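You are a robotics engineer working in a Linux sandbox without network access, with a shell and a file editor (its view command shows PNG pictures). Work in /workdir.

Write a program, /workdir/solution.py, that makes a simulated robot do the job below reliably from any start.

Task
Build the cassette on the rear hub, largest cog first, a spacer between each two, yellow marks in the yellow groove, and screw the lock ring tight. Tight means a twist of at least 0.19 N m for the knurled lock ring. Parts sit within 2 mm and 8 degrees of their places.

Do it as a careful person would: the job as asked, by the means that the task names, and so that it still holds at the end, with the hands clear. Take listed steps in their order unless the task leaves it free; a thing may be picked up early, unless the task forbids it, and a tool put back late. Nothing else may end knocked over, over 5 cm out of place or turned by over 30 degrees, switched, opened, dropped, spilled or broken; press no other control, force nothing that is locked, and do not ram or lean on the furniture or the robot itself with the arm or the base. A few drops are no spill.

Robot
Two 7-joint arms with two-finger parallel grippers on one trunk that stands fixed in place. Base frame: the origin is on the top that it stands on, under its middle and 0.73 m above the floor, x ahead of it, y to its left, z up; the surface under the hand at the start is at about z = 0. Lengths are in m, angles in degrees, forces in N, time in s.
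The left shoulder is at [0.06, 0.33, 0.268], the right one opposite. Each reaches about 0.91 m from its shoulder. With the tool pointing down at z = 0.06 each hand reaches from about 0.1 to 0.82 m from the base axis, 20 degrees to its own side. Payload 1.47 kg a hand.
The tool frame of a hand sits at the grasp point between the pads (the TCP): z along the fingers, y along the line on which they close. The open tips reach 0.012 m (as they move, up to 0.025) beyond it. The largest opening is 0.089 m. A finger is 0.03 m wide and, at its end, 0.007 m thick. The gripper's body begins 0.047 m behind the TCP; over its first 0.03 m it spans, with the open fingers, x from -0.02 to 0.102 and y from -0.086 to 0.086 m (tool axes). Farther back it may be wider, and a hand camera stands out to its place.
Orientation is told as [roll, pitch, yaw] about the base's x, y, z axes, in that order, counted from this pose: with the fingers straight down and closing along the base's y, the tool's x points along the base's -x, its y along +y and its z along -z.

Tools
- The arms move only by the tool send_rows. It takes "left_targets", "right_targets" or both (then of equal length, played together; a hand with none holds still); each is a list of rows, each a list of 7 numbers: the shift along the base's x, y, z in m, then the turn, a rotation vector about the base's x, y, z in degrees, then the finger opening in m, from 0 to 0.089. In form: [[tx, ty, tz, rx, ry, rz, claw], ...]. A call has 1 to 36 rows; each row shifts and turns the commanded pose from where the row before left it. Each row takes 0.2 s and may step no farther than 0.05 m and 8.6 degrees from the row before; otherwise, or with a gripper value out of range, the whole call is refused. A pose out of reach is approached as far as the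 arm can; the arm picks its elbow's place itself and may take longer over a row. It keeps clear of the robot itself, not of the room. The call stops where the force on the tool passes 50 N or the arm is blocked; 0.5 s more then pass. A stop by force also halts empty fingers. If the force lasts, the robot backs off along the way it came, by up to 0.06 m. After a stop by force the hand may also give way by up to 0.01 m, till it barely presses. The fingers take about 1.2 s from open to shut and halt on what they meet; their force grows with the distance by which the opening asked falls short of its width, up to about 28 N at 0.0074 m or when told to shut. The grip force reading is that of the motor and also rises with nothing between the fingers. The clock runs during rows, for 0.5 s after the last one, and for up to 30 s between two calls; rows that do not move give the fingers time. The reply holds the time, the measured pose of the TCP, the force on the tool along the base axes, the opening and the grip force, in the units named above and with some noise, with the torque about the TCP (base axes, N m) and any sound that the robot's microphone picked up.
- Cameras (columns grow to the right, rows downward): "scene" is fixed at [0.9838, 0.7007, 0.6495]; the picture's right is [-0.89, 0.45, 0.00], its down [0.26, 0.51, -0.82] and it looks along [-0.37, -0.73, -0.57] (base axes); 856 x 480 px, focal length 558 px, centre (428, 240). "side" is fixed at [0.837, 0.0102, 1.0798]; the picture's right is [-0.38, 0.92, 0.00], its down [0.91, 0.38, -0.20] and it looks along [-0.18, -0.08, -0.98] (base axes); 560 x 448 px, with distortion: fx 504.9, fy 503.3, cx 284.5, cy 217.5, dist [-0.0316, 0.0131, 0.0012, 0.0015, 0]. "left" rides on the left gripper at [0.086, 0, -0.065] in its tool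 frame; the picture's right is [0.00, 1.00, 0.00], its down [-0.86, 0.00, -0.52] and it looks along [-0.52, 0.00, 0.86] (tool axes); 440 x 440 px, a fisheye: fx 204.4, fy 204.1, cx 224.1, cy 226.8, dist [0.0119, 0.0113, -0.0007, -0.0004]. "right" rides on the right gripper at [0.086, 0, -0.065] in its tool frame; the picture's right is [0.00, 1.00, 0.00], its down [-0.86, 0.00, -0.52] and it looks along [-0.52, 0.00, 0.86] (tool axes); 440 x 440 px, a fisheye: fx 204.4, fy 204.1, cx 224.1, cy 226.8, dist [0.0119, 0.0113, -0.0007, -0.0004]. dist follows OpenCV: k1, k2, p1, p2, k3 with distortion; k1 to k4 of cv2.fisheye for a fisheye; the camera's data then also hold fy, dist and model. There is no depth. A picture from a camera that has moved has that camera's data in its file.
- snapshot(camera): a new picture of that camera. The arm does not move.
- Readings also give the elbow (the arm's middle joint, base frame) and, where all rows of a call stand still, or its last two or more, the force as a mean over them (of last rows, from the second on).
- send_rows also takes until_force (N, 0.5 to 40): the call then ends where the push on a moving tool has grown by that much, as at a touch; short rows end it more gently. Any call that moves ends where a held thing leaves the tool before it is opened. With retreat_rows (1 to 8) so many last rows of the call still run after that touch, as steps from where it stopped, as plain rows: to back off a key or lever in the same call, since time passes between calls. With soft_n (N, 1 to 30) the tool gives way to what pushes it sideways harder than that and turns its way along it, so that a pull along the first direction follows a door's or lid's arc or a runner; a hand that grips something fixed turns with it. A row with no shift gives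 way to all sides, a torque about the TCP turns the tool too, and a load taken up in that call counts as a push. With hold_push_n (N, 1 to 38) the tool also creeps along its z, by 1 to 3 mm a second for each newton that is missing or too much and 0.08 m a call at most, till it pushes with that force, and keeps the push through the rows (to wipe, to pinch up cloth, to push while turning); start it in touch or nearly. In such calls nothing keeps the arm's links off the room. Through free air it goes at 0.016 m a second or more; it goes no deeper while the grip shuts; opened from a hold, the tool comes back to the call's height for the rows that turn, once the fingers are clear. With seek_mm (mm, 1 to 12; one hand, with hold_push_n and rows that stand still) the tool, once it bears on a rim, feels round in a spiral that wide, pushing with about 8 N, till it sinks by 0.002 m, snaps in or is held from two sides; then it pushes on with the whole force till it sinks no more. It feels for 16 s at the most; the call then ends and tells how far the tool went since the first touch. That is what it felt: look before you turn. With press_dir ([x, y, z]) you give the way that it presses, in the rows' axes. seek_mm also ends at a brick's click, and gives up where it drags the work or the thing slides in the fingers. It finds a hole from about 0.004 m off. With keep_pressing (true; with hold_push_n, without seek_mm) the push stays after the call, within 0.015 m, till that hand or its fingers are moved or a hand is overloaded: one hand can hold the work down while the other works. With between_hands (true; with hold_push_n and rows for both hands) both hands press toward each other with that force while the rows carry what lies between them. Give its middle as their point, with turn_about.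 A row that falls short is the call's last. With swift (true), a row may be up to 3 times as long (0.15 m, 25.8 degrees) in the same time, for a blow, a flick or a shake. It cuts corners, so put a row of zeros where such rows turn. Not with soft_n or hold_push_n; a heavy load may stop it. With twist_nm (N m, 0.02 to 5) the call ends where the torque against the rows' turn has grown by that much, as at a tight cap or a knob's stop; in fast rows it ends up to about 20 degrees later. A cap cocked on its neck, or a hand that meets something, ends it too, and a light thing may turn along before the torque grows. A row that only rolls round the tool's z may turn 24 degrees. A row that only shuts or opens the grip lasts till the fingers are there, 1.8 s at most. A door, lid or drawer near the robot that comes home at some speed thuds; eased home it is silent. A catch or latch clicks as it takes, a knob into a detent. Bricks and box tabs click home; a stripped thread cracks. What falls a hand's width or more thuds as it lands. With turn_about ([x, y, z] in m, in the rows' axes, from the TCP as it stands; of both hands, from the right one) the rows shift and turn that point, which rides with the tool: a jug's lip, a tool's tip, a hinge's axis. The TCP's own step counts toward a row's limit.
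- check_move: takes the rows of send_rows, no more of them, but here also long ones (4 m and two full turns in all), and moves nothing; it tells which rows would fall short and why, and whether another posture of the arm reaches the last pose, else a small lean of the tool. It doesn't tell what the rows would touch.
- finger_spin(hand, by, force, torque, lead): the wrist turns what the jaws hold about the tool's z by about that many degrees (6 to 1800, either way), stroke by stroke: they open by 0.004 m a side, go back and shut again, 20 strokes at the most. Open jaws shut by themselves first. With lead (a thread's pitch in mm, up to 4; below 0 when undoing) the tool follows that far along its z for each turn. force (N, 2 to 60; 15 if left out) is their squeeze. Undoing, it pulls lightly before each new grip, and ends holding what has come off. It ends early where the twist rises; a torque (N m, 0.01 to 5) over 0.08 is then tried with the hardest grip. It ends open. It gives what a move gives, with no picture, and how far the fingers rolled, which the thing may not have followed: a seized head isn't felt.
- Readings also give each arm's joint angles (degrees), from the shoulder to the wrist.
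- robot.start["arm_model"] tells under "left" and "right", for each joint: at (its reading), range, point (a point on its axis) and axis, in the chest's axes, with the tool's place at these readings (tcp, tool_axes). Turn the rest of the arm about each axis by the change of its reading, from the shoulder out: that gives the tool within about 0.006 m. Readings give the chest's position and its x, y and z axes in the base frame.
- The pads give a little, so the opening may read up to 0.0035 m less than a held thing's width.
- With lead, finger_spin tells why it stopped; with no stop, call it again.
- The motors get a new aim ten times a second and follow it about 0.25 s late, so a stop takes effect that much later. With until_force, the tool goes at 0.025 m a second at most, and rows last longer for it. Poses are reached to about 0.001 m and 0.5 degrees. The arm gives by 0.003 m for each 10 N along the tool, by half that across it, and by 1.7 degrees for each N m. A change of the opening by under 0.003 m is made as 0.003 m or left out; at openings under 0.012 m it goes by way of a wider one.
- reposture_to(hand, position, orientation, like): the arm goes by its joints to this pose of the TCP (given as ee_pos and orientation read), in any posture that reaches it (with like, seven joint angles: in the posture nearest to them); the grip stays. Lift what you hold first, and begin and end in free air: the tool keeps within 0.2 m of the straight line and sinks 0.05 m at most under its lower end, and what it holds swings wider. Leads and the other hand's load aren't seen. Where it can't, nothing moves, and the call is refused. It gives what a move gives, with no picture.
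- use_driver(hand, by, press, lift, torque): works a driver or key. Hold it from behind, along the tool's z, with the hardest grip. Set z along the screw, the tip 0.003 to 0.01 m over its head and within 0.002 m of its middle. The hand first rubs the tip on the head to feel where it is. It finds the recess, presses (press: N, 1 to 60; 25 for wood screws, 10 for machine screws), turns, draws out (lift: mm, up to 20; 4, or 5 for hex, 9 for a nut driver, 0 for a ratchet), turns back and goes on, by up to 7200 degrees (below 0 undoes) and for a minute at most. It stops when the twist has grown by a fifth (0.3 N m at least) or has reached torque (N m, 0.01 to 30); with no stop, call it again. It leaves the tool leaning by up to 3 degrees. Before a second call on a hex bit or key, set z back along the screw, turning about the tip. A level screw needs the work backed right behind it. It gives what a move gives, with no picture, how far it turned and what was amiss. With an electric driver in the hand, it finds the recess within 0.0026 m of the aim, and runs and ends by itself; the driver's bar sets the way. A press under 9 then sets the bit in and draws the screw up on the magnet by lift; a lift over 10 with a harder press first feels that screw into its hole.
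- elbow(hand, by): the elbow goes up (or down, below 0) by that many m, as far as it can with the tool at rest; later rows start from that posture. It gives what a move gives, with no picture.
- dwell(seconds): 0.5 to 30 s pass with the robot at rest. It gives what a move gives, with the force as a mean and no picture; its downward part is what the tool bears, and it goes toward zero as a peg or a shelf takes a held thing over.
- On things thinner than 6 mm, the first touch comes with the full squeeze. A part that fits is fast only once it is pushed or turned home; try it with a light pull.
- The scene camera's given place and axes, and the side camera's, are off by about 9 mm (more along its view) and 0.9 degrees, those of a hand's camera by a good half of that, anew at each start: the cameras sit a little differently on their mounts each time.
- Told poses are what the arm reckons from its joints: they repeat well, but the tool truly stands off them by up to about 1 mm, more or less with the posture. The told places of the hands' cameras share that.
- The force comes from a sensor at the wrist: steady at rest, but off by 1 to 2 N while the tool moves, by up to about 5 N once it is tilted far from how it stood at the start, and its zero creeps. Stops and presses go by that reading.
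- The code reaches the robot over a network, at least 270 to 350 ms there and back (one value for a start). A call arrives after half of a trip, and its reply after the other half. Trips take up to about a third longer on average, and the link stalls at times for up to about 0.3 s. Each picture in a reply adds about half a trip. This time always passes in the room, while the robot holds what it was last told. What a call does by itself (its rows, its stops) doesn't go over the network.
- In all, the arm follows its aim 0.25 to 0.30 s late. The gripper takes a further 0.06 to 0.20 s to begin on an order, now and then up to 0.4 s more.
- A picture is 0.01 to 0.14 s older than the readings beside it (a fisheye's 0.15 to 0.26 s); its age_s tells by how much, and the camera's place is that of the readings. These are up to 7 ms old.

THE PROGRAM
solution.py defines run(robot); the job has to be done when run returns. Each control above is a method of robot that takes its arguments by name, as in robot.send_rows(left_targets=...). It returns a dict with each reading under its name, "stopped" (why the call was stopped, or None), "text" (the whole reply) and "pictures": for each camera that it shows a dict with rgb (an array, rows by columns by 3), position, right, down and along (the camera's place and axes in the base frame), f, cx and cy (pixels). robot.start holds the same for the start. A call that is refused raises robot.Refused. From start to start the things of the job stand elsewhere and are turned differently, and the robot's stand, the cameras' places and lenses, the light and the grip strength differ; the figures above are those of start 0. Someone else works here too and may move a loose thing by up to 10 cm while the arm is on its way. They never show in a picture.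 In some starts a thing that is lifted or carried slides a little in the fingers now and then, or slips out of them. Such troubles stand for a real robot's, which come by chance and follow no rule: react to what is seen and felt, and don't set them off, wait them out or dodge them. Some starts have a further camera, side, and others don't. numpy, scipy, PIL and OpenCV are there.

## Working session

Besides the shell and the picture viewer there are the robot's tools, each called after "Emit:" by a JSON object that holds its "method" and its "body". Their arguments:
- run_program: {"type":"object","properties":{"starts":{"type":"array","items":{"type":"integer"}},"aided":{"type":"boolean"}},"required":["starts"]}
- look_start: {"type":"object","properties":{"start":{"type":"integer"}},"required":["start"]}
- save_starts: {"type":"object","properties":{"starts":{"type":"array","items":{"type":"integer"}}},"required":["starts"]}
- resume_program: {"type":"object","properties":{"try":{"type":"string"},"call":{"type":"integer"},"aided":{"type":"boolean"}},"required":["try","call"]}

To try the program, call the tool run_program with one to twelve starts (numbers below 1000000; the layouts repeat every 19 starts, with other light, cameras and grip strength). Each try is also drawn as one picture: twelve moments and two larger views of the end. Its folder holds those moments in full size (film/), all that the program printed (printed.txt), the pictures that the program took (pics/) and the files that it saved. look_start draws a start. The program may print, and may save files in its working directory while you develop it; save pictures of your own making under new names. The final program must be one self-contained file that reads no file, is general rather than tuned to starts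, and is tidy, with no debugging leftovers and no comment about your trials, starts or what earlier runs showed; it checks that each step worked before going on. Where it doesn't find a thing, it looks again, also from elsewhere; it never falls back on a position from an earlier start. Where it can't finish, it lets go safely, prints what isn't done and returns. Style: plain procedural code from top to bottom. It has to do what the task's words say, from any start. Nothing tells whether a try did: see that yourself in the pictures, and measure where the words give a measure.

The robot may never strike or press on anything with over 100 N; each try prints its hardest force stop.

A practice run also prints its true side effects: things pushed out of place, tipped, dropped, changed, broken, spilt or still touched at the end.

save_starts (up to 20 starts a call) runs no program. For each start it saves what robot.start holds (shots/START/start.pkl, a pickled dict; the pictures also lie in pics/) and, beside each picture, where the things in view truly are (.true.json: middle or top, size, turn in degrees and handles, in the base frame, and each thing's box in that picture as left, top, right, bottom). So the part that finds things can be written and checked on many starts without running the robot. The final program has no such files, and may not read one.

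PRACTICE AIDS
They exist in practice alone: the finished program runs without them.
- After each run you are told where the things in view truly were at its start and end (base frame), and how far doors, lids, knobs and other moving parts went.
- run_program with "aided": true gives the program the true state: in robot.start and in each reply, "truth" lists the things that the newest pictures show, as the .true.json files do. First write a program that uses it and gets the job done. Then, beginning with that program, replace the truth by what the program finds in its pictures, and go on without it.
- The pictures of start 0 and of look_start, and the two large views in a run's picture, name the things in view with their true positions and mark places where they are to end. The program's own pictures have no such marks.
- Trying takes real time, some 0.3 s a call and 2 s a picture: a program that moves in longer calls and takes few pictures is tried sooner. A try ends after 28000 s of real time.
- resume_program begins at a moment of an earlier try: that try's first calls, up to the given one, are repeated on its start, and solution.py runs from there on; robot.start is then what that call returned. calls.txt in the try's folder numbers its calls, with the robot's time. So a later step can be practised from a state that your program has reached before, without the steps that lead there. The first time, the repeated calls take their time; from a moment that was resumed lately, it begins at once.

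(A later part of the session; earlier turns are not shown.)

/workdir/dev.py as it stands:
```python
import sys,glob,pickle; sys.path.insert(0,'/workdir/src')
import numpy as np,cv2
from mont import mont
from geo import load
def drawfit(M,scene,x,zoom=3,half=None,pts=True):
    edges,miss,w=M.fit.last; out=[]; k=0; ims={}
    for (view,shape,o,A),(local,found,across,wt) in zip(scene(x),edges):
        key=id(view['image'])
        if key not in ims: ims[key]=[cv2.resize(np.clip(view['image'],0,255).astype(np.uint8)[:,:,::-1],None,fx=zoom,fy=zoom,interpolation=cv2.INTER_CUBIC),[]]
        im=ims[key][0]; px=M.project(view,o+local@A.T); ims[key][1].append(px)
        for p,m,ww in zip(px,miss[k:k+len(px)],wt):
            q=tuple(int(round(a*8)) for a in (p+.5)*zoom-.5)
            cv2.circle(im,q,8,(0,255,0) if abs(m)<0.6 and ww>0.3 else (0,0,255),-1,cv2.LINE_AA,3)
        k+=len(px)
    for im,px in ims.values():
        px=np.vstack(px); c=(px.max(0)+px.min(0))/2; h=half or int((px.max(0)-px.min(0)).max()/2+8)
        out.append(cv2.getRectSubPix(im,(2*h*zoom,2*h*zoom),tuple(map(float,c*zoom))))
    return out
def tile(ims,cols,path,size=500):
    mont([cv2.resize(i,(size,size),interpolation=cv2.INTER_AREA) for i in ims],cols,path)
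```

```bash
cd /workdir && sed -n 300,565p src/m.py
```

```text
        rig["fixtures"] += [patch(at_height(origin, PEG_REST), turn((rows + arm) * UP), 0.024, 0.001) for arm in (45, 135)]
    rig["homes"] = {part: origin for part, (origin, _) in rig["places"].items() if part not in UPRIGHT}


def inspect(spot):
    hand = "left" if spot[1] > rig["hub"][1] - 0.03 else "right"
    middle = np.array([max(spot[0], 0.46), spot[1] + 0.05 * SIDE[hand], TRAVEL])
    rig["opening"][hand] = 0.07
    beyond = stretch(hand, middle + [0.05, 0, 0]) < ARM_LENGTH
    return [look_from(hand, middle + [along, 0, 0], inward(hand)) for along in ((-0.08, 0.08) if beyond else (-0.13, -0.05))]


def belongs_to_another(part, point):
    return any(np.linalg.norm(origin + axes @ landmark(other) - point) < 0.012 for other, (origin, axes) in rig["places"].items() if other != part)


def recognise(views, part, spot):
    seeds = yellow_marks(views, spot, 0.09, 8) if part in COGS else round_spots(views, part, spot, 0.08, 6)
    for seed in [seed for seed in seeds if not belongs_to_another(part, seed)][:4]:
        quality, origin, axes = pose_around(views, part, seed)
        note("  seed", part, seed * 1e3, quality, origin * 1e3, tilt(axes))
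        in_stack = np.linalg.norm((origin - rig["hub"])[:2]) < 0.004 and origin[2] < SEAT[part] - 0.002
        if quality > (0.36 if part in COGS else 0.5) and not in_stack and not belongs_to_another(part, origin + axes @ landmark(part)):
            rivals = [teeth for teeth in COGS if part in COGS and teeth != part]
            if all(match(views, teeth, origin, axes, 0.002, 3, 0.003, 3)[0] < quality for teeth in rivals):
                return origin, axes
    return None


def find(part, lost_at):
    origin, axes = rig["places"][part]
    views = inspect(origin)
    upright = tilt(axes) > 85
    quality, *place = match(views, part, origin, axes, 0.01, 15, 0.002, 0.3 if upright else 2)
    note("find", part, quality, (place[0] - origin) * 1e3, tilt(place[1]))
    likely = quality > (0.3 if upright else 0.5 if part in COGS else 0.7)
    if likely and (quality > 0.7 or not rig["mishaps"]):
        return place
    place = recognise(views, part, origin) or likely and place
    start = origin if lost_at is None else lost_at
    grid = [np.array([x, y, 0]) for x in (0.42, 0.55, 0.68) for y in np.arange(-0.52, 0.53, 0.13)]
    for spot in [start, *sorted(grid, key=lambda spot: np.linalg.norm((spot - start)[:2]))]:
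        place = place or recognise(inspect(spot), part, spot)
    if not place:
        raise LookupError("it is nowhere to be seen")
    return place


def patch(origin, axes, half_x, half_y, step=0.003):
    x, y = np.meshgrid(*(np.linspace(-half, half, int(2 * half / step) + 2) for half in (half_x, half_y)))
    return origin + x.reshape(-1, 1) * axes[:, 0] + y.reshape(-1, 1) * axes[:, 1]


def disc(origin, radius, axes=LEVEL):
    points = patch(origin, axes, radius, radius)
    return points[np.linalg.norm(points - origin, axis=1) <= radius]


def obstacles(part):
    hub = rig["hub"]
    tiers = [(0.03, z) for z in np.arange(0.02, 0.091, 0.01)] + [(0.0175, 0.11), (0.0175, HUB_TOP), (0.006, 0.136)]
    tiers += [(RADIUS[other], SEAT[other] + THICKNESS[other]) for other in rig["fitted"]]
    return np.vstack([*rig["fixtures"], patch(at_height(hub, 0.01), seat_axes(), 0.065, 0.065), *(disc(at_height(hub, z), radius) for radius, z in tiers),
                      *(origin + SHAPES[other][:, :3] @ axes.T for other, (origin, axes) in rig["places"].items() if other != part)])


def headroom(points, position, tool, width, opening):
    x, y, z = ((points - position) @ tool).T
    y, tips, rooms = np.abs(y), finger_reach(width), []
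    for margin in (0.0005, 0.004):
        for x0, x1, y0, y1, front in ((-0.015, 0.015, width / 2, opening / 2 + 0.007, tips), (-0.018, 0.018, width / 2, opening / 2 + 0.03, tips - 0.03),
                                      (-0.02, 0.102, 0, 0.086, -0.047), (-0.05, 0.11, 0, 0.086, -0.077)):
            under = (x > x0 - margin) & (x < x1 + margin) & (y > y0 - margin) & (y < y1 + margin)
            rooms.append(np.min(z[under] - front, initial=0.002))
    return 0.8 * min(rooms[:4]) + 0.2 * min(rooms[4:])


def choose_grip(part, origin, axes, options, clearance):
    floor = np.clip(origin[2] - RADIUS[part] * np.sin(np.radians(tilt(axes))) - THICKNESS[part] / 2, 0, TRAY_TOP)
    points = np.vstack([obstacles(part), patch(at_height(origin, floor), LEVEL, 0.15, 0.15, 0.004)])
    points = points[np.linalg.norm(points - origin, axis=1) < 0.25]
    ranked = []
    for hand, grasp, width, drawback in options:
        position, tool = placed(grasp, origin, axes)
        if all(can_reach(hand, position - back * tool[:, 2], tool) for back in (0, 0.05)):
            tried = sum(np.linalg.norm(position - before) < 0.015 and abs(tool[:, 1] @ closing) > 0.9 for before, closing in rig["tried"])
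            ranked.append((headroom(points, position, tool, width, width + clearance) - drawback - 0.0015 * tried, hand, grasp, width))
    if not ranked or best_of(ranked)[0] < -0.045:
        raise RuntimeError("neither hand can get at it")
    score, hand, grasp, width = best_of(ranked)
    position, tool = placed(grasp, origin, axes)
    rig["tried"].append((position, tool[:, 1]))
    note("grip", hand, score * 1e3, azimuth(tool[:, 0]), tilt(tool), width * 1e3)
    return hand, grasp, width


def approach(hand, position, tool, opening):
    before = position - 0.05 * tool[:, 2]
    rig["opening"][hand] = min(opening, 0.089)
    hover(hand, at_height(before, max(before[2], TRAVEL + 0.01)), tool)
    note("elbow", read(hand, "elbow")[2], read(hand, "joint angles"))
    if read(hand, "elbow")[2] < 0.36:
        raise RuntimeError("the elbow hangs too low")
    if feel(hand, before, tool, 10):
        raise RuntimeError("the hand met something on its way to the part")
    rig["tare"] = read(hand, "force")[2]


def move_in(hand, position, tool, leeway):
    stopped = feel(hand, position, tool, 6)
    short = (position - pose(hand)[0]) @ tool[:, 2]
    note("moved in", short * 1e3, bool(stopped))
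    if not stopped and short > 0.001:
        feel(hand, position, tool, 6)
    elif short > leeway:
        raise RuntimeError("the fingers met something beside the part")


def touch_down(hand, position, tool, width):
    move_in(hand, position + 0.008 * UP, tool, 0.002)
    feel(hand, position - 0.008 * UP, tool, 2.5, 0.0012)
    note("touched", (pose(hand)[0] - position) * 1e3)
    if pose(hand)[0][2] > position[2] + 0.002:
        raise RuntimeError("the fingers met something beside the part")
    sinking = (finger_reach(rig["opening"][hand]) - finger_reach(width)) * tool[2, 2]
    send(hand, [np.r_[(sinking - 0.001) * UP, 0, 0, 0], np.zeros(6)])


def close_on(hand, origin, axes, width):
    got = grip(hand, 0)
    note("closed", hand, got, read(hand, "force"))
    if abs(got - width) > 0.005 or not holding(hand):
        grip(hand, min(width + 0.02, 0.089))
        raise RuntimeError("the fingers did not get the part")
    rig["grasp"][hand] = held(hand, origin, axes)
    return rig["grasp"][hand]


def lift(hand, part, clearance):
    position, tool = pose(hand)
    for height in (0.025, 0.05):
        stuck = feel(hand, position + height * UP, tool, 15)
        note("weight", rig["tare"] - read(hand, "force")[2])
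        if stuck or rig["tare"] - read(hand, "force")[2] > (3.2 if part in UPRIGHT else 2):
            feel(hand, position, tool, 20)
            let_go(hand, 0.012)
            raise RuntimeError("the part does not come free")
    rise(hand, TRAVEL + clearance)


def face_grip(teeth, angle, camera_side):
    depth = max(0.0215, tip_radius(teeth) - 0.022)
    return heading(angle) * (depth + finger_reach(0)), frame(heading(angle + 90 * camera_side), -heading(angle))


def taking_grip(teeth, grasp):
    giver, sense = azimuth(grasp[0]), -np.sign(np.cross(grasp[0], grasp[1][:, 0])[2])
    apart = np.clip(sense * wrap(95 - rig["groove"] - giver), 102, 115)
    return face_grip(teeth, giver + sense * apart, sense)


def approach_side(grasp):
    return wrap(rig["groove"] + azimuth(grasp[0]))


def pick_by_faces(teeth, origin, axes):
    if tilt(axes) > 85:
        axes = turn(np.degrees(np.cross(axes[:, 2], heading(azimuth(axes[:, 2]))))) @ axes
    top, options = azimuth(axes.T @ UP), []
    for lean in range(-88, 89, 4) if rig["mishaps"] else range(-40, 41, 4):
        for grasp in (face_grip(teeth, top + lean, camera_side) for camera_side in (1, -1)):
            astray = abs(wrap(approach_side(taking_grip(teeth, grasp)) - 95))
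            options.append(("right", grasp, 0.002, 0.00002 * abs(lean) + 0.00005 * min(astray, 20) + 0.006 * (astray > 16)))
            options.append(("left", grasp, 0.002, 0.00002 * abs(lean) + 0.01))
    hand, grasp, width = choose_grip(teeth, origin, axes, options, 0.02)
    approach(hand, *placed(grasp, origin, axes), width + 0.02)
    move_in(hand, *placed(grasp, origin, axes), 0.008)
    grasp = close_on(hand, origin, axes, width)
    lift(hand, teeth, 0.1)
    return hand, grasp


def edge_grip(part, angle, camera_side, pitch, width, overhang):
    tool = downward(angle + camera_side, pitch)
    depth = THICKNESS[part] / 2 + overhang
    tips = heading(angle) * (RADIUS[part] - width / 2) - depth * UP
    if pitch:
        tips += 0.015 * tool[:, 0] - depth / np.tan(np.radians(2 * pitch)) * heading(angle + camera_side)
    return tips - finger_reach(width) * tool[:, 2], tool


def overhang_of(hand, part, grasp):
    tips = grasp[0] + finger_reach(float(read(hand, "gripper_width"))) * grasp[1][:, 2]
    return 0.015 * abs(grasp[1][2, 0]) - tips[2] - THICKNESS[part] / 2


def fitting_axes(hand, part, grasp):
    if part in COGS:
        return seat_axes()
    side = inward(hand) if tilt(grasp[1]) < 10 else bearing(hand, rig["hub"])
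    return turn((side - azimuth(grasp[1][:, 0])) * UP)


def can_fit(hand, part, grasp):
    position, tool = placed(grasp, at_height(rig["hub"], 0.15), fitting_axes(hand, part, grasp))
    return can_reach(hand, position, tool) and can_reach(hand, at_height(rig["hub"] - 0.06 * heading(azimuth(tool[:, 0])), TRAVEL), tool)


def grips_from_above(part, axes, lying):
    across, wall = 2 * RADIUS[part], RADIUS[part] - 0.0175
    overhang = -0.001 if part == "lock ring" else 0 if lying else 0.004 if part in COGS or part == SPACERS[-1] else 0.005
    kinds = [(across, 0)] if part not in COGS else [(across, 25), (wall, 40)] if lying else [(across, 0), (across, 25), (wall, 25)]
    angles = (np.arange(part) + 0.5) * 360 / part if part in COGS else range(0, 180, 10)
    options = []
    for (width, pitch), angle, camera_side, hand in product(kinds, angles, (90, -90), SIDE):
        if width <= WIDEST_RIM:
            grasp = edge_grip(part, angle, camera_side, pitch, width, overhang)
            sides = [azimuth(turned @ grasp[1][:, 0]) for turned in ([axes, seat_axes()] if part in COGS else [axes])]
            awkward = sum(abs(wrap(side - inward(hand) / 2)) ** 2 for side in sides) / 180 ** 2 + pitch / 15 + (width == wall)
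            options.append((hand, grasp, width, 0.001 * awkward + 0.002 * stretch(hand, rig["places"][part][0]) + 0.005 * (not can_fit(hand, part, grasp))))
    return options


def pick_from_above(part, origin, axes):
    if axes[2, 2] < 0:
        axes = axes @ np.diag([1, -1, -1])
    lying = tilt(axes) < 4 and origin[2] < PEG_REST - 0.005 and part != "lock ring"
    if lying:
        axes = turn(azimuth(axes[:, 0]) * UP)
    clearance = 0.008 if lying or part in UPRIGHT else 0.014
    hand, grasp, width = choose_grip(part, origin, axes, grips_from_above(part, axes, lying), clearance)
    approach(hand, *placed(grasp, origin, axes), width + clearance)
    quality, seen, seen_axes = match([look(hand)], part, origin, axes, 0.005, 3, 0.0003, 0.1)
    note("before grip", quality, (seen - origin) * 1e3, "lying" * int(lying))
    if quality < 0.25:
        raise RuntimeError("the part is no longer there")
    if lying:
        touch_down(hand, *placed(grasp, seen, axes), width)
    else:
        move_in(hand, *placed(grasp, seen, axes), 0.003)
    grasp = close_on(hand, seen, seen_axes, width)
    lift(hand, part, 0.01 + 2 * RADIUS[part] * np.sin(np.radians(tilt(axes))))
    return hand, grasp


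def free_spot(hand, part):
    points, fixtures = obstacles(part)[::3, :2], np.vstack(rig["fixtures"])
    takers = [taker for taker in SIDE if stretch(taker, at_height(rig["hub"], 0.17)) < ARM_LENGTH] or SIDE
    ranked = []
    for x in np.arange(0.42, 0.61, 0.02):
        for y in np.arange(fixtures[:, 1].min() - 0.14, fixtures[:, 1].max() + 0.14, 0.02):
            spot = np.array([x, y, 0.1])
            if stretch(hand, spot) < ARM_LENGTH - 0.01:
                room = min(np.linalg.norm(points - spot[:2], axis=1).min() - RADIUS[part], 0.07)
                useful = any(stretch(taker, spot) < ARM_LENGTH - 0.01 for taker in takers)
                ranked.append((room + 0.1 * useful - 0.05 * np.linalg.norm((spot - pose(hand)[0])[:2]), at_height(spot, THICKNESS[part] / 2)))
    return best_of(ranked)[1]


def set_down(hand, part, for_other_hand=False):
    grasp, home = rig["grasp"][hand], rig["homes"].get(part)
    hanging = tilt(grasp[1]) > 60
    at_home = home is not None and not hanging and not for_other_hand and stretch(hand, at_height(home, 0.1)) < ARM_LENGTH
    spot = home if at_home else free_spot(hand, part)
    if hanging:
        position, tool = spot + [-0.025, 0, 0.015], downward(inward(hand)) @ turn([45 * SIDE[hand], 0, 0])
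```

```bash
cd /workdir && cat src/v0.py src/v1.py
```

```text
from itertools import product

import cv2
import numpy as np
from numpy.lib.stride_tricks import sliding_window_view
from scipy.optimize import linear_sum_assignment
from scipy.spatial.transform import Rotation

UP = np.array([0.0, 0.0, 1.0])
ANY, BLUE, YELLOW, DARK, BRIGHT, RED = range(6)
TINTS = np.array([[0, 0, 0], [-1, 0, 1], [0.6, 0.4, -1], [-0.4, -0.4, -0.4], [0.4, 0.4, 0.4], [1, -0.7, -0.3]], np.float32)


def heading(azimuth):
    return np.array([np.cos(np.radians(azimuth)), np.sin(np.radians(azimuth)), 0.0])


def turn(vector):
    return Rotation.from_rotvec(vector, degrees=True).as_matrix()


def wrap(angle, period=360.0):
    return (angle + period / 2) % period - period / 2


def make_view(picture):
    image = cv2.GaussianBlur(picture["rgb"].astype(np.float32), (0, 0), 0.6)
    axes = np.array([picture["right"], picture["down"], picture["along"]], float)
    return dict(image=image, position=np.array(picture["position"], float), axes=Rotation.from_matrix(axes).as_matrix(),
                focal=np.array([picture["f"], picture["fy"]]), centre=np.array([picture["cx"], picture["cy"]]),
                dist=np.array(picture["dist"], float))


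def mounted(view, mount):
    return dict(view, position=view["position"] + mount[:3] @ view["axes"], axes=turn(mount[3:6]) @ view["axes"])


def project(view, points):
    local = (points - view["position"]) @ view["axes"].T
    radius = np.hypot(local[..., 0], local[..., 1]) + 1e-12
    angle = np.arctan2(radius, local[..., 2])
    bent = angle * np.polyval([*view["dist"][3::-1], 1.0], angle ** 2)
    return view["centre"] + view["focal"] * local[..., :2] * (bent / radius)[..., None]


def in_picture(view, pixels):
    size = np.array(view["image"].shape[1::-1])
    return (np.linalg.norm(pixels - view["centre"], axis=-1) < 232) & ((pixels > 3) & (pixels < size - 4)).all(axis=-1)


def sample(view, pixels):
    pixels = pixels.astype(np.float32)
    return cv2.remap(view["image"], pixels[..., 0], pixels[..., 1], cv2.INTER_CUBIC, borderMode=cv2.BORDER_REPLICATE)


def outline(points, z, kind, depth=0.0, step=0.001):
    closed = np.vstack([points, points[:1]])
    along = np.r_[0, np.cumsum(np.linalg.norm(np.diff(closed, axis=0), axis=1))]
    count = int(along[-1] / step)
    at = (np.arange(count) + 0.5) * along[-1] / count
    before, here, after = (np.c_[np.interp((at + d) % along[-1], along, closed[:, 0]), np.interp((at + d) % along[-1], along, closed[:, 1])] for d in (-step / 2, 0, step / 2))
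    chord = after - before
    length = np.linalg.norm(chord, axis=1)
    rows = np.c_[here, np.full(count, z), chord[:, 1] / length, -chord[:, 0] / length, np.zeros(count), np.full(count, depth), np.full(count, kind)]
    return rows[length > 0.95 * step]


def circle(radius, centre=(0, 0)):
    angle = np.linspace(0, 2 * np.pi, 180, endpoint=False)
    return np.c_[np.cos(angle), np.sin(angle)] * radius + centre


def box(x0, x1, half):
    return np.array([[x0, -half], [x1, -half], [x1, half], [x0, half]])


def find_edges(view, shape, origin, axes, reach, hidden=None):
    points = origin + shape[:, :3] @ axes.T
    normals = shape[:, 3:6] @ axes.T
    sight = view["position"] - points
    local = shape[:, :3] - (shape[:, 6] * ((sight * normals).sum(axis=1) > 0))[:, None] * UP
    local[:, 2] *= np.sign((view["position"] - origin) @ axes[:, 2])
    points = origin + local @ axes.T
    pixels = project(view, points)
    tangent = project(view, points + 1e-4 * np.cross(axes[:, 2], normals)) - pixels
    across = tangent[:, ::-1] * [1, -1] / np.linalg.norm(tangent, axis=1)[:, None]
    across *= np.sign(((project(view, points + 1e-4 * normals) - pixels) * across).sum(axis=1))[:, None]
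    keep = in_picture(view, pixels)
    if hidden is not None:
        keep &= ~hidden(view["position"], points)
    local, pixels, across, kind = local[keep], pixels[keep], across[keep], shape[keep, 7].astype(int)
    if not keep.any():
        return local, pixels, across, np.zeros(0)
    offsets = np.arange(-reach - 1, reach + 1.01, 0.5)
    profile = sample(view, pixels[:, None] + offsets[:, None] * across[:, None])
    slope = profile[:, :-2] - profile[:, 2:]
    slope = np.where((kind == ANY)[:, None], np.linalg.norm(slope, axis=2) * 0.7, np.einsum("ntc,nc->nt", slope, TINTS[kind]))
    inner = slope[:, 1:-1]
    peaks = np.where((inner >= slope[:, :-2]) & (inner > slope[:, 2:]), inner, 0)
    best = np.argmax(peaks * np.exp(-0.5 * (offsets[2:-2] / reach) ** 2), axis=1)
    index = np.arange(len(best))
    low, top, high = slope[index, best], slope[index, best + 1], slope[index, best + 2]
    shift = offsets[best + 2] + 0.25 * np.clip((high - low) / np.maximum(2 * top - low - high, 1e-6), -1, 1)
    weight = np.clip((peaks[index, best] - 2) / 8, 0, 1)
    return local, pixels + shift[:, None] * across, across, weight


def fit(scene, guess, spread, reaches=(3, 2, 1.5, 1.5), hidden=None):
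    guess, spread = np.array(guess, float), np.array(spread, float)
    x = guess.copy()
    for reach in reaches:
        edges = [find_edges(*item, reach, hidden) for item in scene(x)]

        def misses(x):
            return np.concatenate([((project(view, origin + local @ axes.T) - found) * across).sum(axis=1)
                                   for (view, _, origin, axes), (local, found, across, _) in zip(scene(x), edges)])

        weight = np.concatenate([edge[3] for edge in edges])
        miss = misses(x)
        slopes = np.array([(misses(x + step) - miss) / 0.01 for step in np.diag(0.01 * spread)]).T
        change = np.zeros(len(x))
        for scale in np.geomspace(reach, max(0.3, reach / 5), 8):
            trust = weight / (1 + ((miss + slopes @ change) / scale) ** 2) ** 2
            change = -np.linalg.solve(slopes.T @ (trust[:, None] * slopes) + np.eye(len(x)),
                                      slopes.T @ (trust * miss) + (x - guess) / spread)
        x += change * spread
    miss = miss + slopes @ change
    fit.last = (edges, miss, weight)
    return x, float((weight * (np.abs(miss) < 0.6)).sum() / max(len(miss), 30))


def behind_cylinder(eye, points, centre, radius, low, high):
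    ray = eye - points
    rise = np.where(np.abs(ray[:, 2]) < 1e-6, 1e-6, ray[:, 2])
    limits = np.clip(np.sort([(low - points[:, 2]) / rise, (high - points[:, 2]) / rise], axis=0), 0, 1)
    offset = points[:, :2] - centre[:2]
    nearest = np.clip(-(offset * ray[:, :2]).sum(axis=1) / ((ray[:, :2] ** 2).sum(axis=1) + 1e-12), *limits)
    return (limits[1] > limits[0]) & (np.linalg.norm(offset + nearest[:, None] * ray[:, :2], axis=1) < radius)
from v0 import *
LEVEL = np.eye(3)
TOOTH = np.array([[0, 1.6], [0.07, 1.4], [0.2, -1.0], [0.3, -2.65], [0.4, -3.65], [0.5, -3.9]])


def azimuth(direction):
    return float(np.degrees(np.arctan2(direction[1], direction[0])))


def at_height(position, z):
    return np.r_[position[:2], z]


def tilt(axes):
    return float(np.degrees(np.arccos(min(1.0, abs(axes[2, 2])))))


def tip_radius(teeth):
    return 0.00635 / np.sin(np.pi / teeth) + 0.002


def cog_shape(teeth):
    tip = tip_radius(teeth)
    angle = np.arange(0, 360, 0.25)
    rays = np.c_[np.cos(np.radians(angle)), np.sin(np.radians(angle))]
    rim = tip - 0.002 + 0.001 * np.interp(np.abs(wrap(angle * teeth / 360, 1)), *TOOTH.T)
    bore = np.where((np.abs(wrap(angle, 40)) < 7.5) | (np.abs(wrap(angle)) < 11.5), 0.0166, 0.0178)
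    parts = [outline(rays * rim[:, None], 0.001, ANY, 0.002, 0.0012), outline((rays * bore[:, None])[::-1], 0.001, ANY, 0.002, 0.0008),
             outline(box(0.0165, min(0.027, tip - 0.0063), 0.0026), 0.001, YELLOW, 0, 0.0006)]
    hole = min(0.0059, (tip - 0.0322) / 2)
    if hole > 0.002:
        parts += [outline(circle(hole, heading(20 + 40 * k)[:2] * (tip - 0.0088 - hole))[::-1], 0.001, ANY, 0.002, 0.0015) for k in range(9)]
    return np.vstack(parts)


PLATE = outline(box(-0.065, 0.065, 0.065), 0.010, BLUE, 0, 0.005)
FLANGE = outline(circle(0.028), 0.0857, ANY, 0.002, 0.002)
HUB_END = np.vstack([outline(circle(0.00605), 0.1353, BRIGHT, 0, 0.001), outline(box(0.0088, 0.015, 0.00275), 0.1278, YELLOW, 0, 0.001)])
HUB = np.vstack([PLATE, FLANGE, HUB_END])
SPACER_RIM = outline(circle(0.0208), 0.0015, DARK, 0.003, 0.0015)
SPACER = np.vstack([SPACER_RIM, outline(circle(0.0178)[::-1], 0.0015, DARK, 0.003, 0.0015)])
RING = np.vstack([outline(circle(0.0197), 0.004, RED, 0.008, 0.0015), outline(circle(0.0055)[::-1], 0.004, RED, 0, 0.0008)])
SLOTS = 0.052 * np.arange(-2, 3)
RACK = np.vstack([outline(box(x - 0.0055, x + 0.0055, 0.038), 0.02, YELLOW, 0.012, 0.003) for x in SLOTS])
UPRIGHT = (28, 24, 21, 18, 16)
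FLAT = (14, 13, 12)
COGS = {teeth: cog_shape(teeth) for teeth in UPRIGHT + FLAT}
SPACERS = tuple(f"spacer {k}" for k in range(1, 8))
SHAPES = {**COGS, **dict.fromkeys(SPACERS, SPACER), "lock ring": RING}
RADIUS = {part: float(np.linalg.norm(shape[:, :2], axis=1).max()) for part, shape in SHAPES.items()}
THICKNESS = {part: 2 * float(shape[0, 2]) for part, shape in SHAPES.items()}


def rectify(view, origin, axes, half, grain):
    ticks = np.arange(-half, half + 1) * grain
    pixels = project(view, origin + ticks[None, :, None] * axes[:, 0] + ticks[:, None, None] * axes[:, 1])
    return sample(view, pixels), in_picture(view, pixels)


def edge_field(image, seen, kind):
    dx, dy = (cv2.Sobel(image, cv2.CV_32F, *order, scale=1 / 8) * seen[..., None] for order in ((1, 0), (0, 1)))
    if kind == ANY:
        field = np.dstack([(dx * dx - dy * dy).sum(axis=2), 2 * (dx * dy).sum(axis=2)]) / ((dx * dx + dy * dy).sum(axis=2, keepdims=True) + 12)
    else:
        field = -np.dstack([dx @ TINTS[kind], dy @ TINTS[kind]])
        field /= np.sqrt((field ** 2).sum(axis=2, keepdims=True) + 60)
    return cv2.GaussianBlur(field, (0, 0), 0.7)


def search(views, shape, origin, axes, reach, angles=(0,), grain=0.0007, count=1):
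    size, span = int(np.linalg.norm(shape[:, :2], axis=1).max() / grain) + 2, int(reach / grain)
    kinds = np.unique(shape[:, 7]).astype(int)
    patches = [rectify(view, origin + shape[:, 2].mean() * axes[:, 2], axes, size + span, grain) for view in views]
    field = np.mean([np.dstack([edge_field(*patch, kind) for kind in kinds]) for patch in patches], axis=0)
    windows = sliding_window_view(np.ascontiguousarray(field.transpose(2, 0, 1)), (2 * span + 1,) * 2, axis=(1, 2))
    layer = 2 * np.searchsorted(kinds, shape[:, 7])
    best, best_angle = np.full(windows.shape[3:], -1.0), np.zeros(windows.shape[3:])
    for angle in angles:
        spin = np.exp(1j * np.radians(angle))
        place, normal = shape[:, :2] @ [1, 1j] * spin / grain + size * (1 + 1j), shape[:, 3:5] @ [1, 1j] * spin
        normal = np.where(shape[:, 7] == ANY, normal ** 2, 2 * normal).astype(np.complex64)
        row, column = np.rint(place.imag).astype(int), np.rint(place.real).astype(int)
        scores = np.tensordot(normal.real, windows[layer, row, column], 1) + np.tensordot(normal.imag, windows[layer + 1, row, column], 1)
        scores /= np.abs(normal).sum()
        best_angle[scores > best] = angle
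        best = np.maximum(best, scores)
    found = []
    for _ in range(count):
        _, score, _, place = cv2.minMaxLoc(best)
        found.append((score, origin + axes[:, :2] @ (np.array(place) - span) * grain, axes @ turn(best_angle[place[::-1]] * UP)))
        cv2.circle(best, place, size, -1, -1)
    return found


def refine(views, shape, origin, axes, spread, reaches=(2.5, 1.5, 1.5), hidden=None):
    def scene(x):
        return [(view, shape, origin + axes @ x[:3], axes @ turn(x[3:])) for view in views]
    x, quality = fit(scene, np.zeros(6), spread, reaches, hidden)
    return (quality, *scene(x)[0][2:])


def best_of(found):
    return max(found, key=lambda item: item[0])


def match(views, part, origin, axes, reach, spin=15, depth=0.001, lean=1.0):
    if part not in COGS:
        spin = 0
    _, origin, axes = search(views, SHAPES[part], origin, axes, reach, np.arange(-spin, spin + 0.1, 1.5), max(0.0007, reach / 14))[0]
    return refine(views, SHAPES[part], origin, axes, [0.002, 0.002, depth, lean, lean, 3 if spin else 0.001])


def leanings(limit, step):
    return [turn(angle * heading(side)) for angle in np.arange(0, limit + 1, step)
            for side in np.linspace(0, 360, max(1, round(360 * np.sin(np.radians(angle)) / step)), endpoint=False)]


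def yellow_marks(views, centre, reach, count):
    grain, heights = 0.001, np.arange(0, 0.135, 0.003)
    half = int(reach / grain)
    layers = []
    for z in heights:
        spots = []
        for image, seen in (rectify(view, at_height(centre, z), LEVEL, half, grain) for view in views):
            tint = (image[..., :2].min(axis=2) - image[..., 2]) / (image[..., 0] + 30)
            spots.append(seen * (cv2.GaussianBlur(tint, (0, 0), 1.5) - 0.7 * cv2.GaussianBlur(tint, (0, 0), 5)))
        layers.append(np.min(spots, axis=0))
    layers = np.array(layers)
    best, marks = layers.max(axis=0), []
    for _ in range(count):
        column, row = cv2.minMaxLoc(best)[3]
        marks.append(at_height(centre + grain * np.array([column - half, row - half, 0]), heights[layers[:, row, column].argmax()]))
        cv2.circle(best, (column, row), 12, -1, -1)
    return marks


def round_spots(views, part, centre, reach, count):
    found = [item for z in np.arange(0.002, 0.145, 0.004) for item in search(views, SHAPES[part], at_height(centre, z), LEVEL, reach, grain=0.0012, count=count)]
    spots = []
    for _, origin, _ in sorted(found, key=lambda item: -item[0]):
        if all(np.linalg.norm((origin - spot)[:2]) > 0.015 for spot in spots):
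            spots.append(origin)
    return spots[:count]


def landmark(part):
    return np.array([min(0.0217, RADIUS[part] / 2 + 0.005) if part in COGS else 0, 0, 0])


def pose_around(views, part, seed):
    shape, grain, cog = SHAPES[part].copy(), max(0.0008, RADIUS[part] / 35), part in COGS
    shape[:, :3] -= landmark(part)
    spins, depths, reach = (range(0, 360, 3), (0,), 0.004) if cog else ((0,), (-0.008, -0.004, 0, 0.004, 0.008), 0.008)
    found = [search(views, shape, seed + depth * UP, axes, reach, spins, grain)[0] for axes in leanings(90 if cog else 60, 10) for depth in depths]
    fits = []
    for _, origin, axes in sorted(found, key=lambda item: -item[0])[:4]:
        _, origin, axes = best_of(search(views, shape, origin + depth * axes[:, 2], axes @ lean, 0.003, range(-4, 5, 2) if cog else (0,), grain)[0]
                                  for lean in leanings(8, 4) for depth in (-0.003, 0, 0.003))
        fits.append(refine(views, SHAPES[part], origin - axes @ landmark(part), axes, [0.002, 0.002, 0.003, 4, 4, 3 if cog else 0.001], (3, 2, 1.5, 1.5)))
    return best_of(fits)


def hub_hides(centre, loaded):
    def hidden(eye, points):
        offset = points[:, :2] - centre[:2]
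        near_side = ((eye - points)[:, :2] * offset).sum(axis=1) > 0.02 * np.linalg.norm(offset, axis=1)
        z = points[:, 2]
        return np.where(z > 0.132, near_side, behind_cylinder(eye, points, centre, 0.0075, 0.12, 0.136)
                        | (z < 0.1) & behind_cylinder(eye, points, centre, 0.021, 0.07, 0.13)
                        | (z < 0.05) & behind_cylinder(eye, points, centre, 0.031, 0.01, 0.09)
                        | (z < 0.09) & loaded & behind_cylinder(eye, points, centre, 0.06, 0.092, 0.1))
    return hidden


def fit_hub(views, centre, slack, loaded):
    _, centre, axes = search(views[:1], PLATE, centre, LEVEL, 0.04, range(0, 90, 3), 0.002)[0]
    groove = max((azimuth(axes[:, 0]) + quarter for quarter in (0, 90, 180, 270)),
                 key=lambda a: search(views[:1], HUB_END, centre, turn(a * UP), 0.015)[0][0])

    def scene(x):
        return [(mounted(view, x), HUB, np.r_[x[6:8], 0], turn(x[8] * UP)) for view in views]
    spread = np.r_[slack * np.array([0.005, 0.005, 0.01, 0.6, 0.6, 0.6]), 0.01, 0.01, 3]
    x, _ = fit(scene, np.r_[np.zeros(6), centre[:2], groove], spread, (20, 14, 8, 4, 2, 1.5, 1.5), hub_hides(centre, loaded))
    worst = min(refine([view], *rest, [0.0005, 0.0005, 1e-5, 0.001, 0.001, 0.1], (1.5,), hub_hides(centre, loaded))[0] for view, *rest in scene(x))
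    return worst, x[:6], np.r_[x[6:8], 0], float(wrap(x[8]))
```

```bash
cd /workdir && sed -n 556,600p src/m.py; cat lg.py; cat pv.py; ls runs | tail -15; du -sh runs; df -h . | tail -1
```

```text
    return best_of(ranked)[1]


def set_down(hand, part, for_other_hand=False):
    grasp, home = rig["grasp"][hand], rig["homes"].get(part)
    hanging = tilt(grasp[1]) > 60
    at_home = home is not None and not hanging and not for_other_hand and stretch(hand, at_height(home, 0.1)) < ARM_LENGTH
    spot = home if at_home else free_spot(hand, part)
    if hanging:
        position, tool = spot + [-0.025, 0, 0.015], downward(inward(hand)) @ turn([45 * SIDE[hand], 0, 0])
    else:
        side = bearing(hand, spot) if at_home or tilt(grasp[1]) > 10 else azimuth(spot - rig["hub"])
        position, tool = placed(grasp, spot, turn((side - azimuth(grasp[1][:, 0])) * UP))
    note("set down", hand, spot)
    rise(hand, TRAVEL + 0.06)
    hover(hand, at_height(position, TRAVEL + 0.06), tool)
    go(hand, position + (0.125 if hanging else 0.04) * UP, tool)
    feel(hand, position, tool, 4)
    rig["places"][part], rig["let go at"] = (spot, LEVEL), None
    let_go(hand, 0.03 if hanging else 0.008)
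    withdraw(hand)


def withdraw(hand):
    position, tool = pose(hand)
    if position[2] < TRAVEL or tool[2, 2] > -0.9:
        feel(hand, position - 0.05 * tool[:, 2], tool, 20)
    rise(hand, TRAVEL)


def free_hands(part):
    if holding("left") and holding("right"):
        let_go("right", 0.01)
    for hand in sorted(SIDE, key=lambda hand: (holding(hand), hand == "left")):
        if holding(hand):
            set_down(hand, part)
        else:
            if rig["opening"][hand] == 0:
                let_go(hand, 0.012)
            withdraw(hand)
            park(hand)


def see_in_hand(view, hand, part, grasp):
    origin, axes = carried(hand, grasp)
# lg.py RUN : compact summary of each start's log
import sys,glob,re
for d in sorted(glob.glob(f'runs/{sys.argv[1]}_*'),key=lambda d:int(d.split('start')[1])):
    L=open(d+'/log.txt').read().split('\n'); seated=[l for l in L if ' seated ' in l]
    print('==',d[5:],L[-2][:60],'| last:',seated[-1].split('] ',1)[1][:50] if seated else '', '|',open(d+'/printed.txt').read().strip()[:150])
    for l in L:
        if re.search(sys.argv[2] if len(sys.argv)>2 else 'MISHAP|SLIP|INJECT|Error|set down',l): print('  ',l[:170])
# usage: pv.py cols size spec...   spec = run_start/sNNN[:cx,cy,half]
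import sys,glob,pickle,cv2,numpy as np
from dev import tile
cols,size=int(sys.argv[1]),int(sys.argv[2]); ims=[]
for spec in sys.argv[3:]:
    name,*c=spec.split(':')
    for f in sorted(glob.glob(f'runs/{name}_*.pkl')):
        im=list(pickle.load(open(f,'rb'))['pictures'].values())[0]['rgb'][:,:,::-1].copy()
        if c: x,y,h=map(int,c[0].split(',')); im=cv2.getRectSubPix(im,(2*h,2*h),(x,y))
        im=cv2.resize(im,(size,size),interpolation=cv2.INTER_CUBIC); cv2.putText(im,f[5:-4],(3,14),0,0.45,(0,0,255),1,cv2.LINE_AA); ims.append(im)
tile(ims,cols,'v/a.png',size)
023_start53
024_start20
024_start36
024_start51
024_start52
025_start30
025_start45
025_start49
025_start50
025_start54
025_start55
025_start56
025_start58
025_start59
025_start60
6.7G	runs
/dev/vda        252G  8.2G   73G  11% /
```

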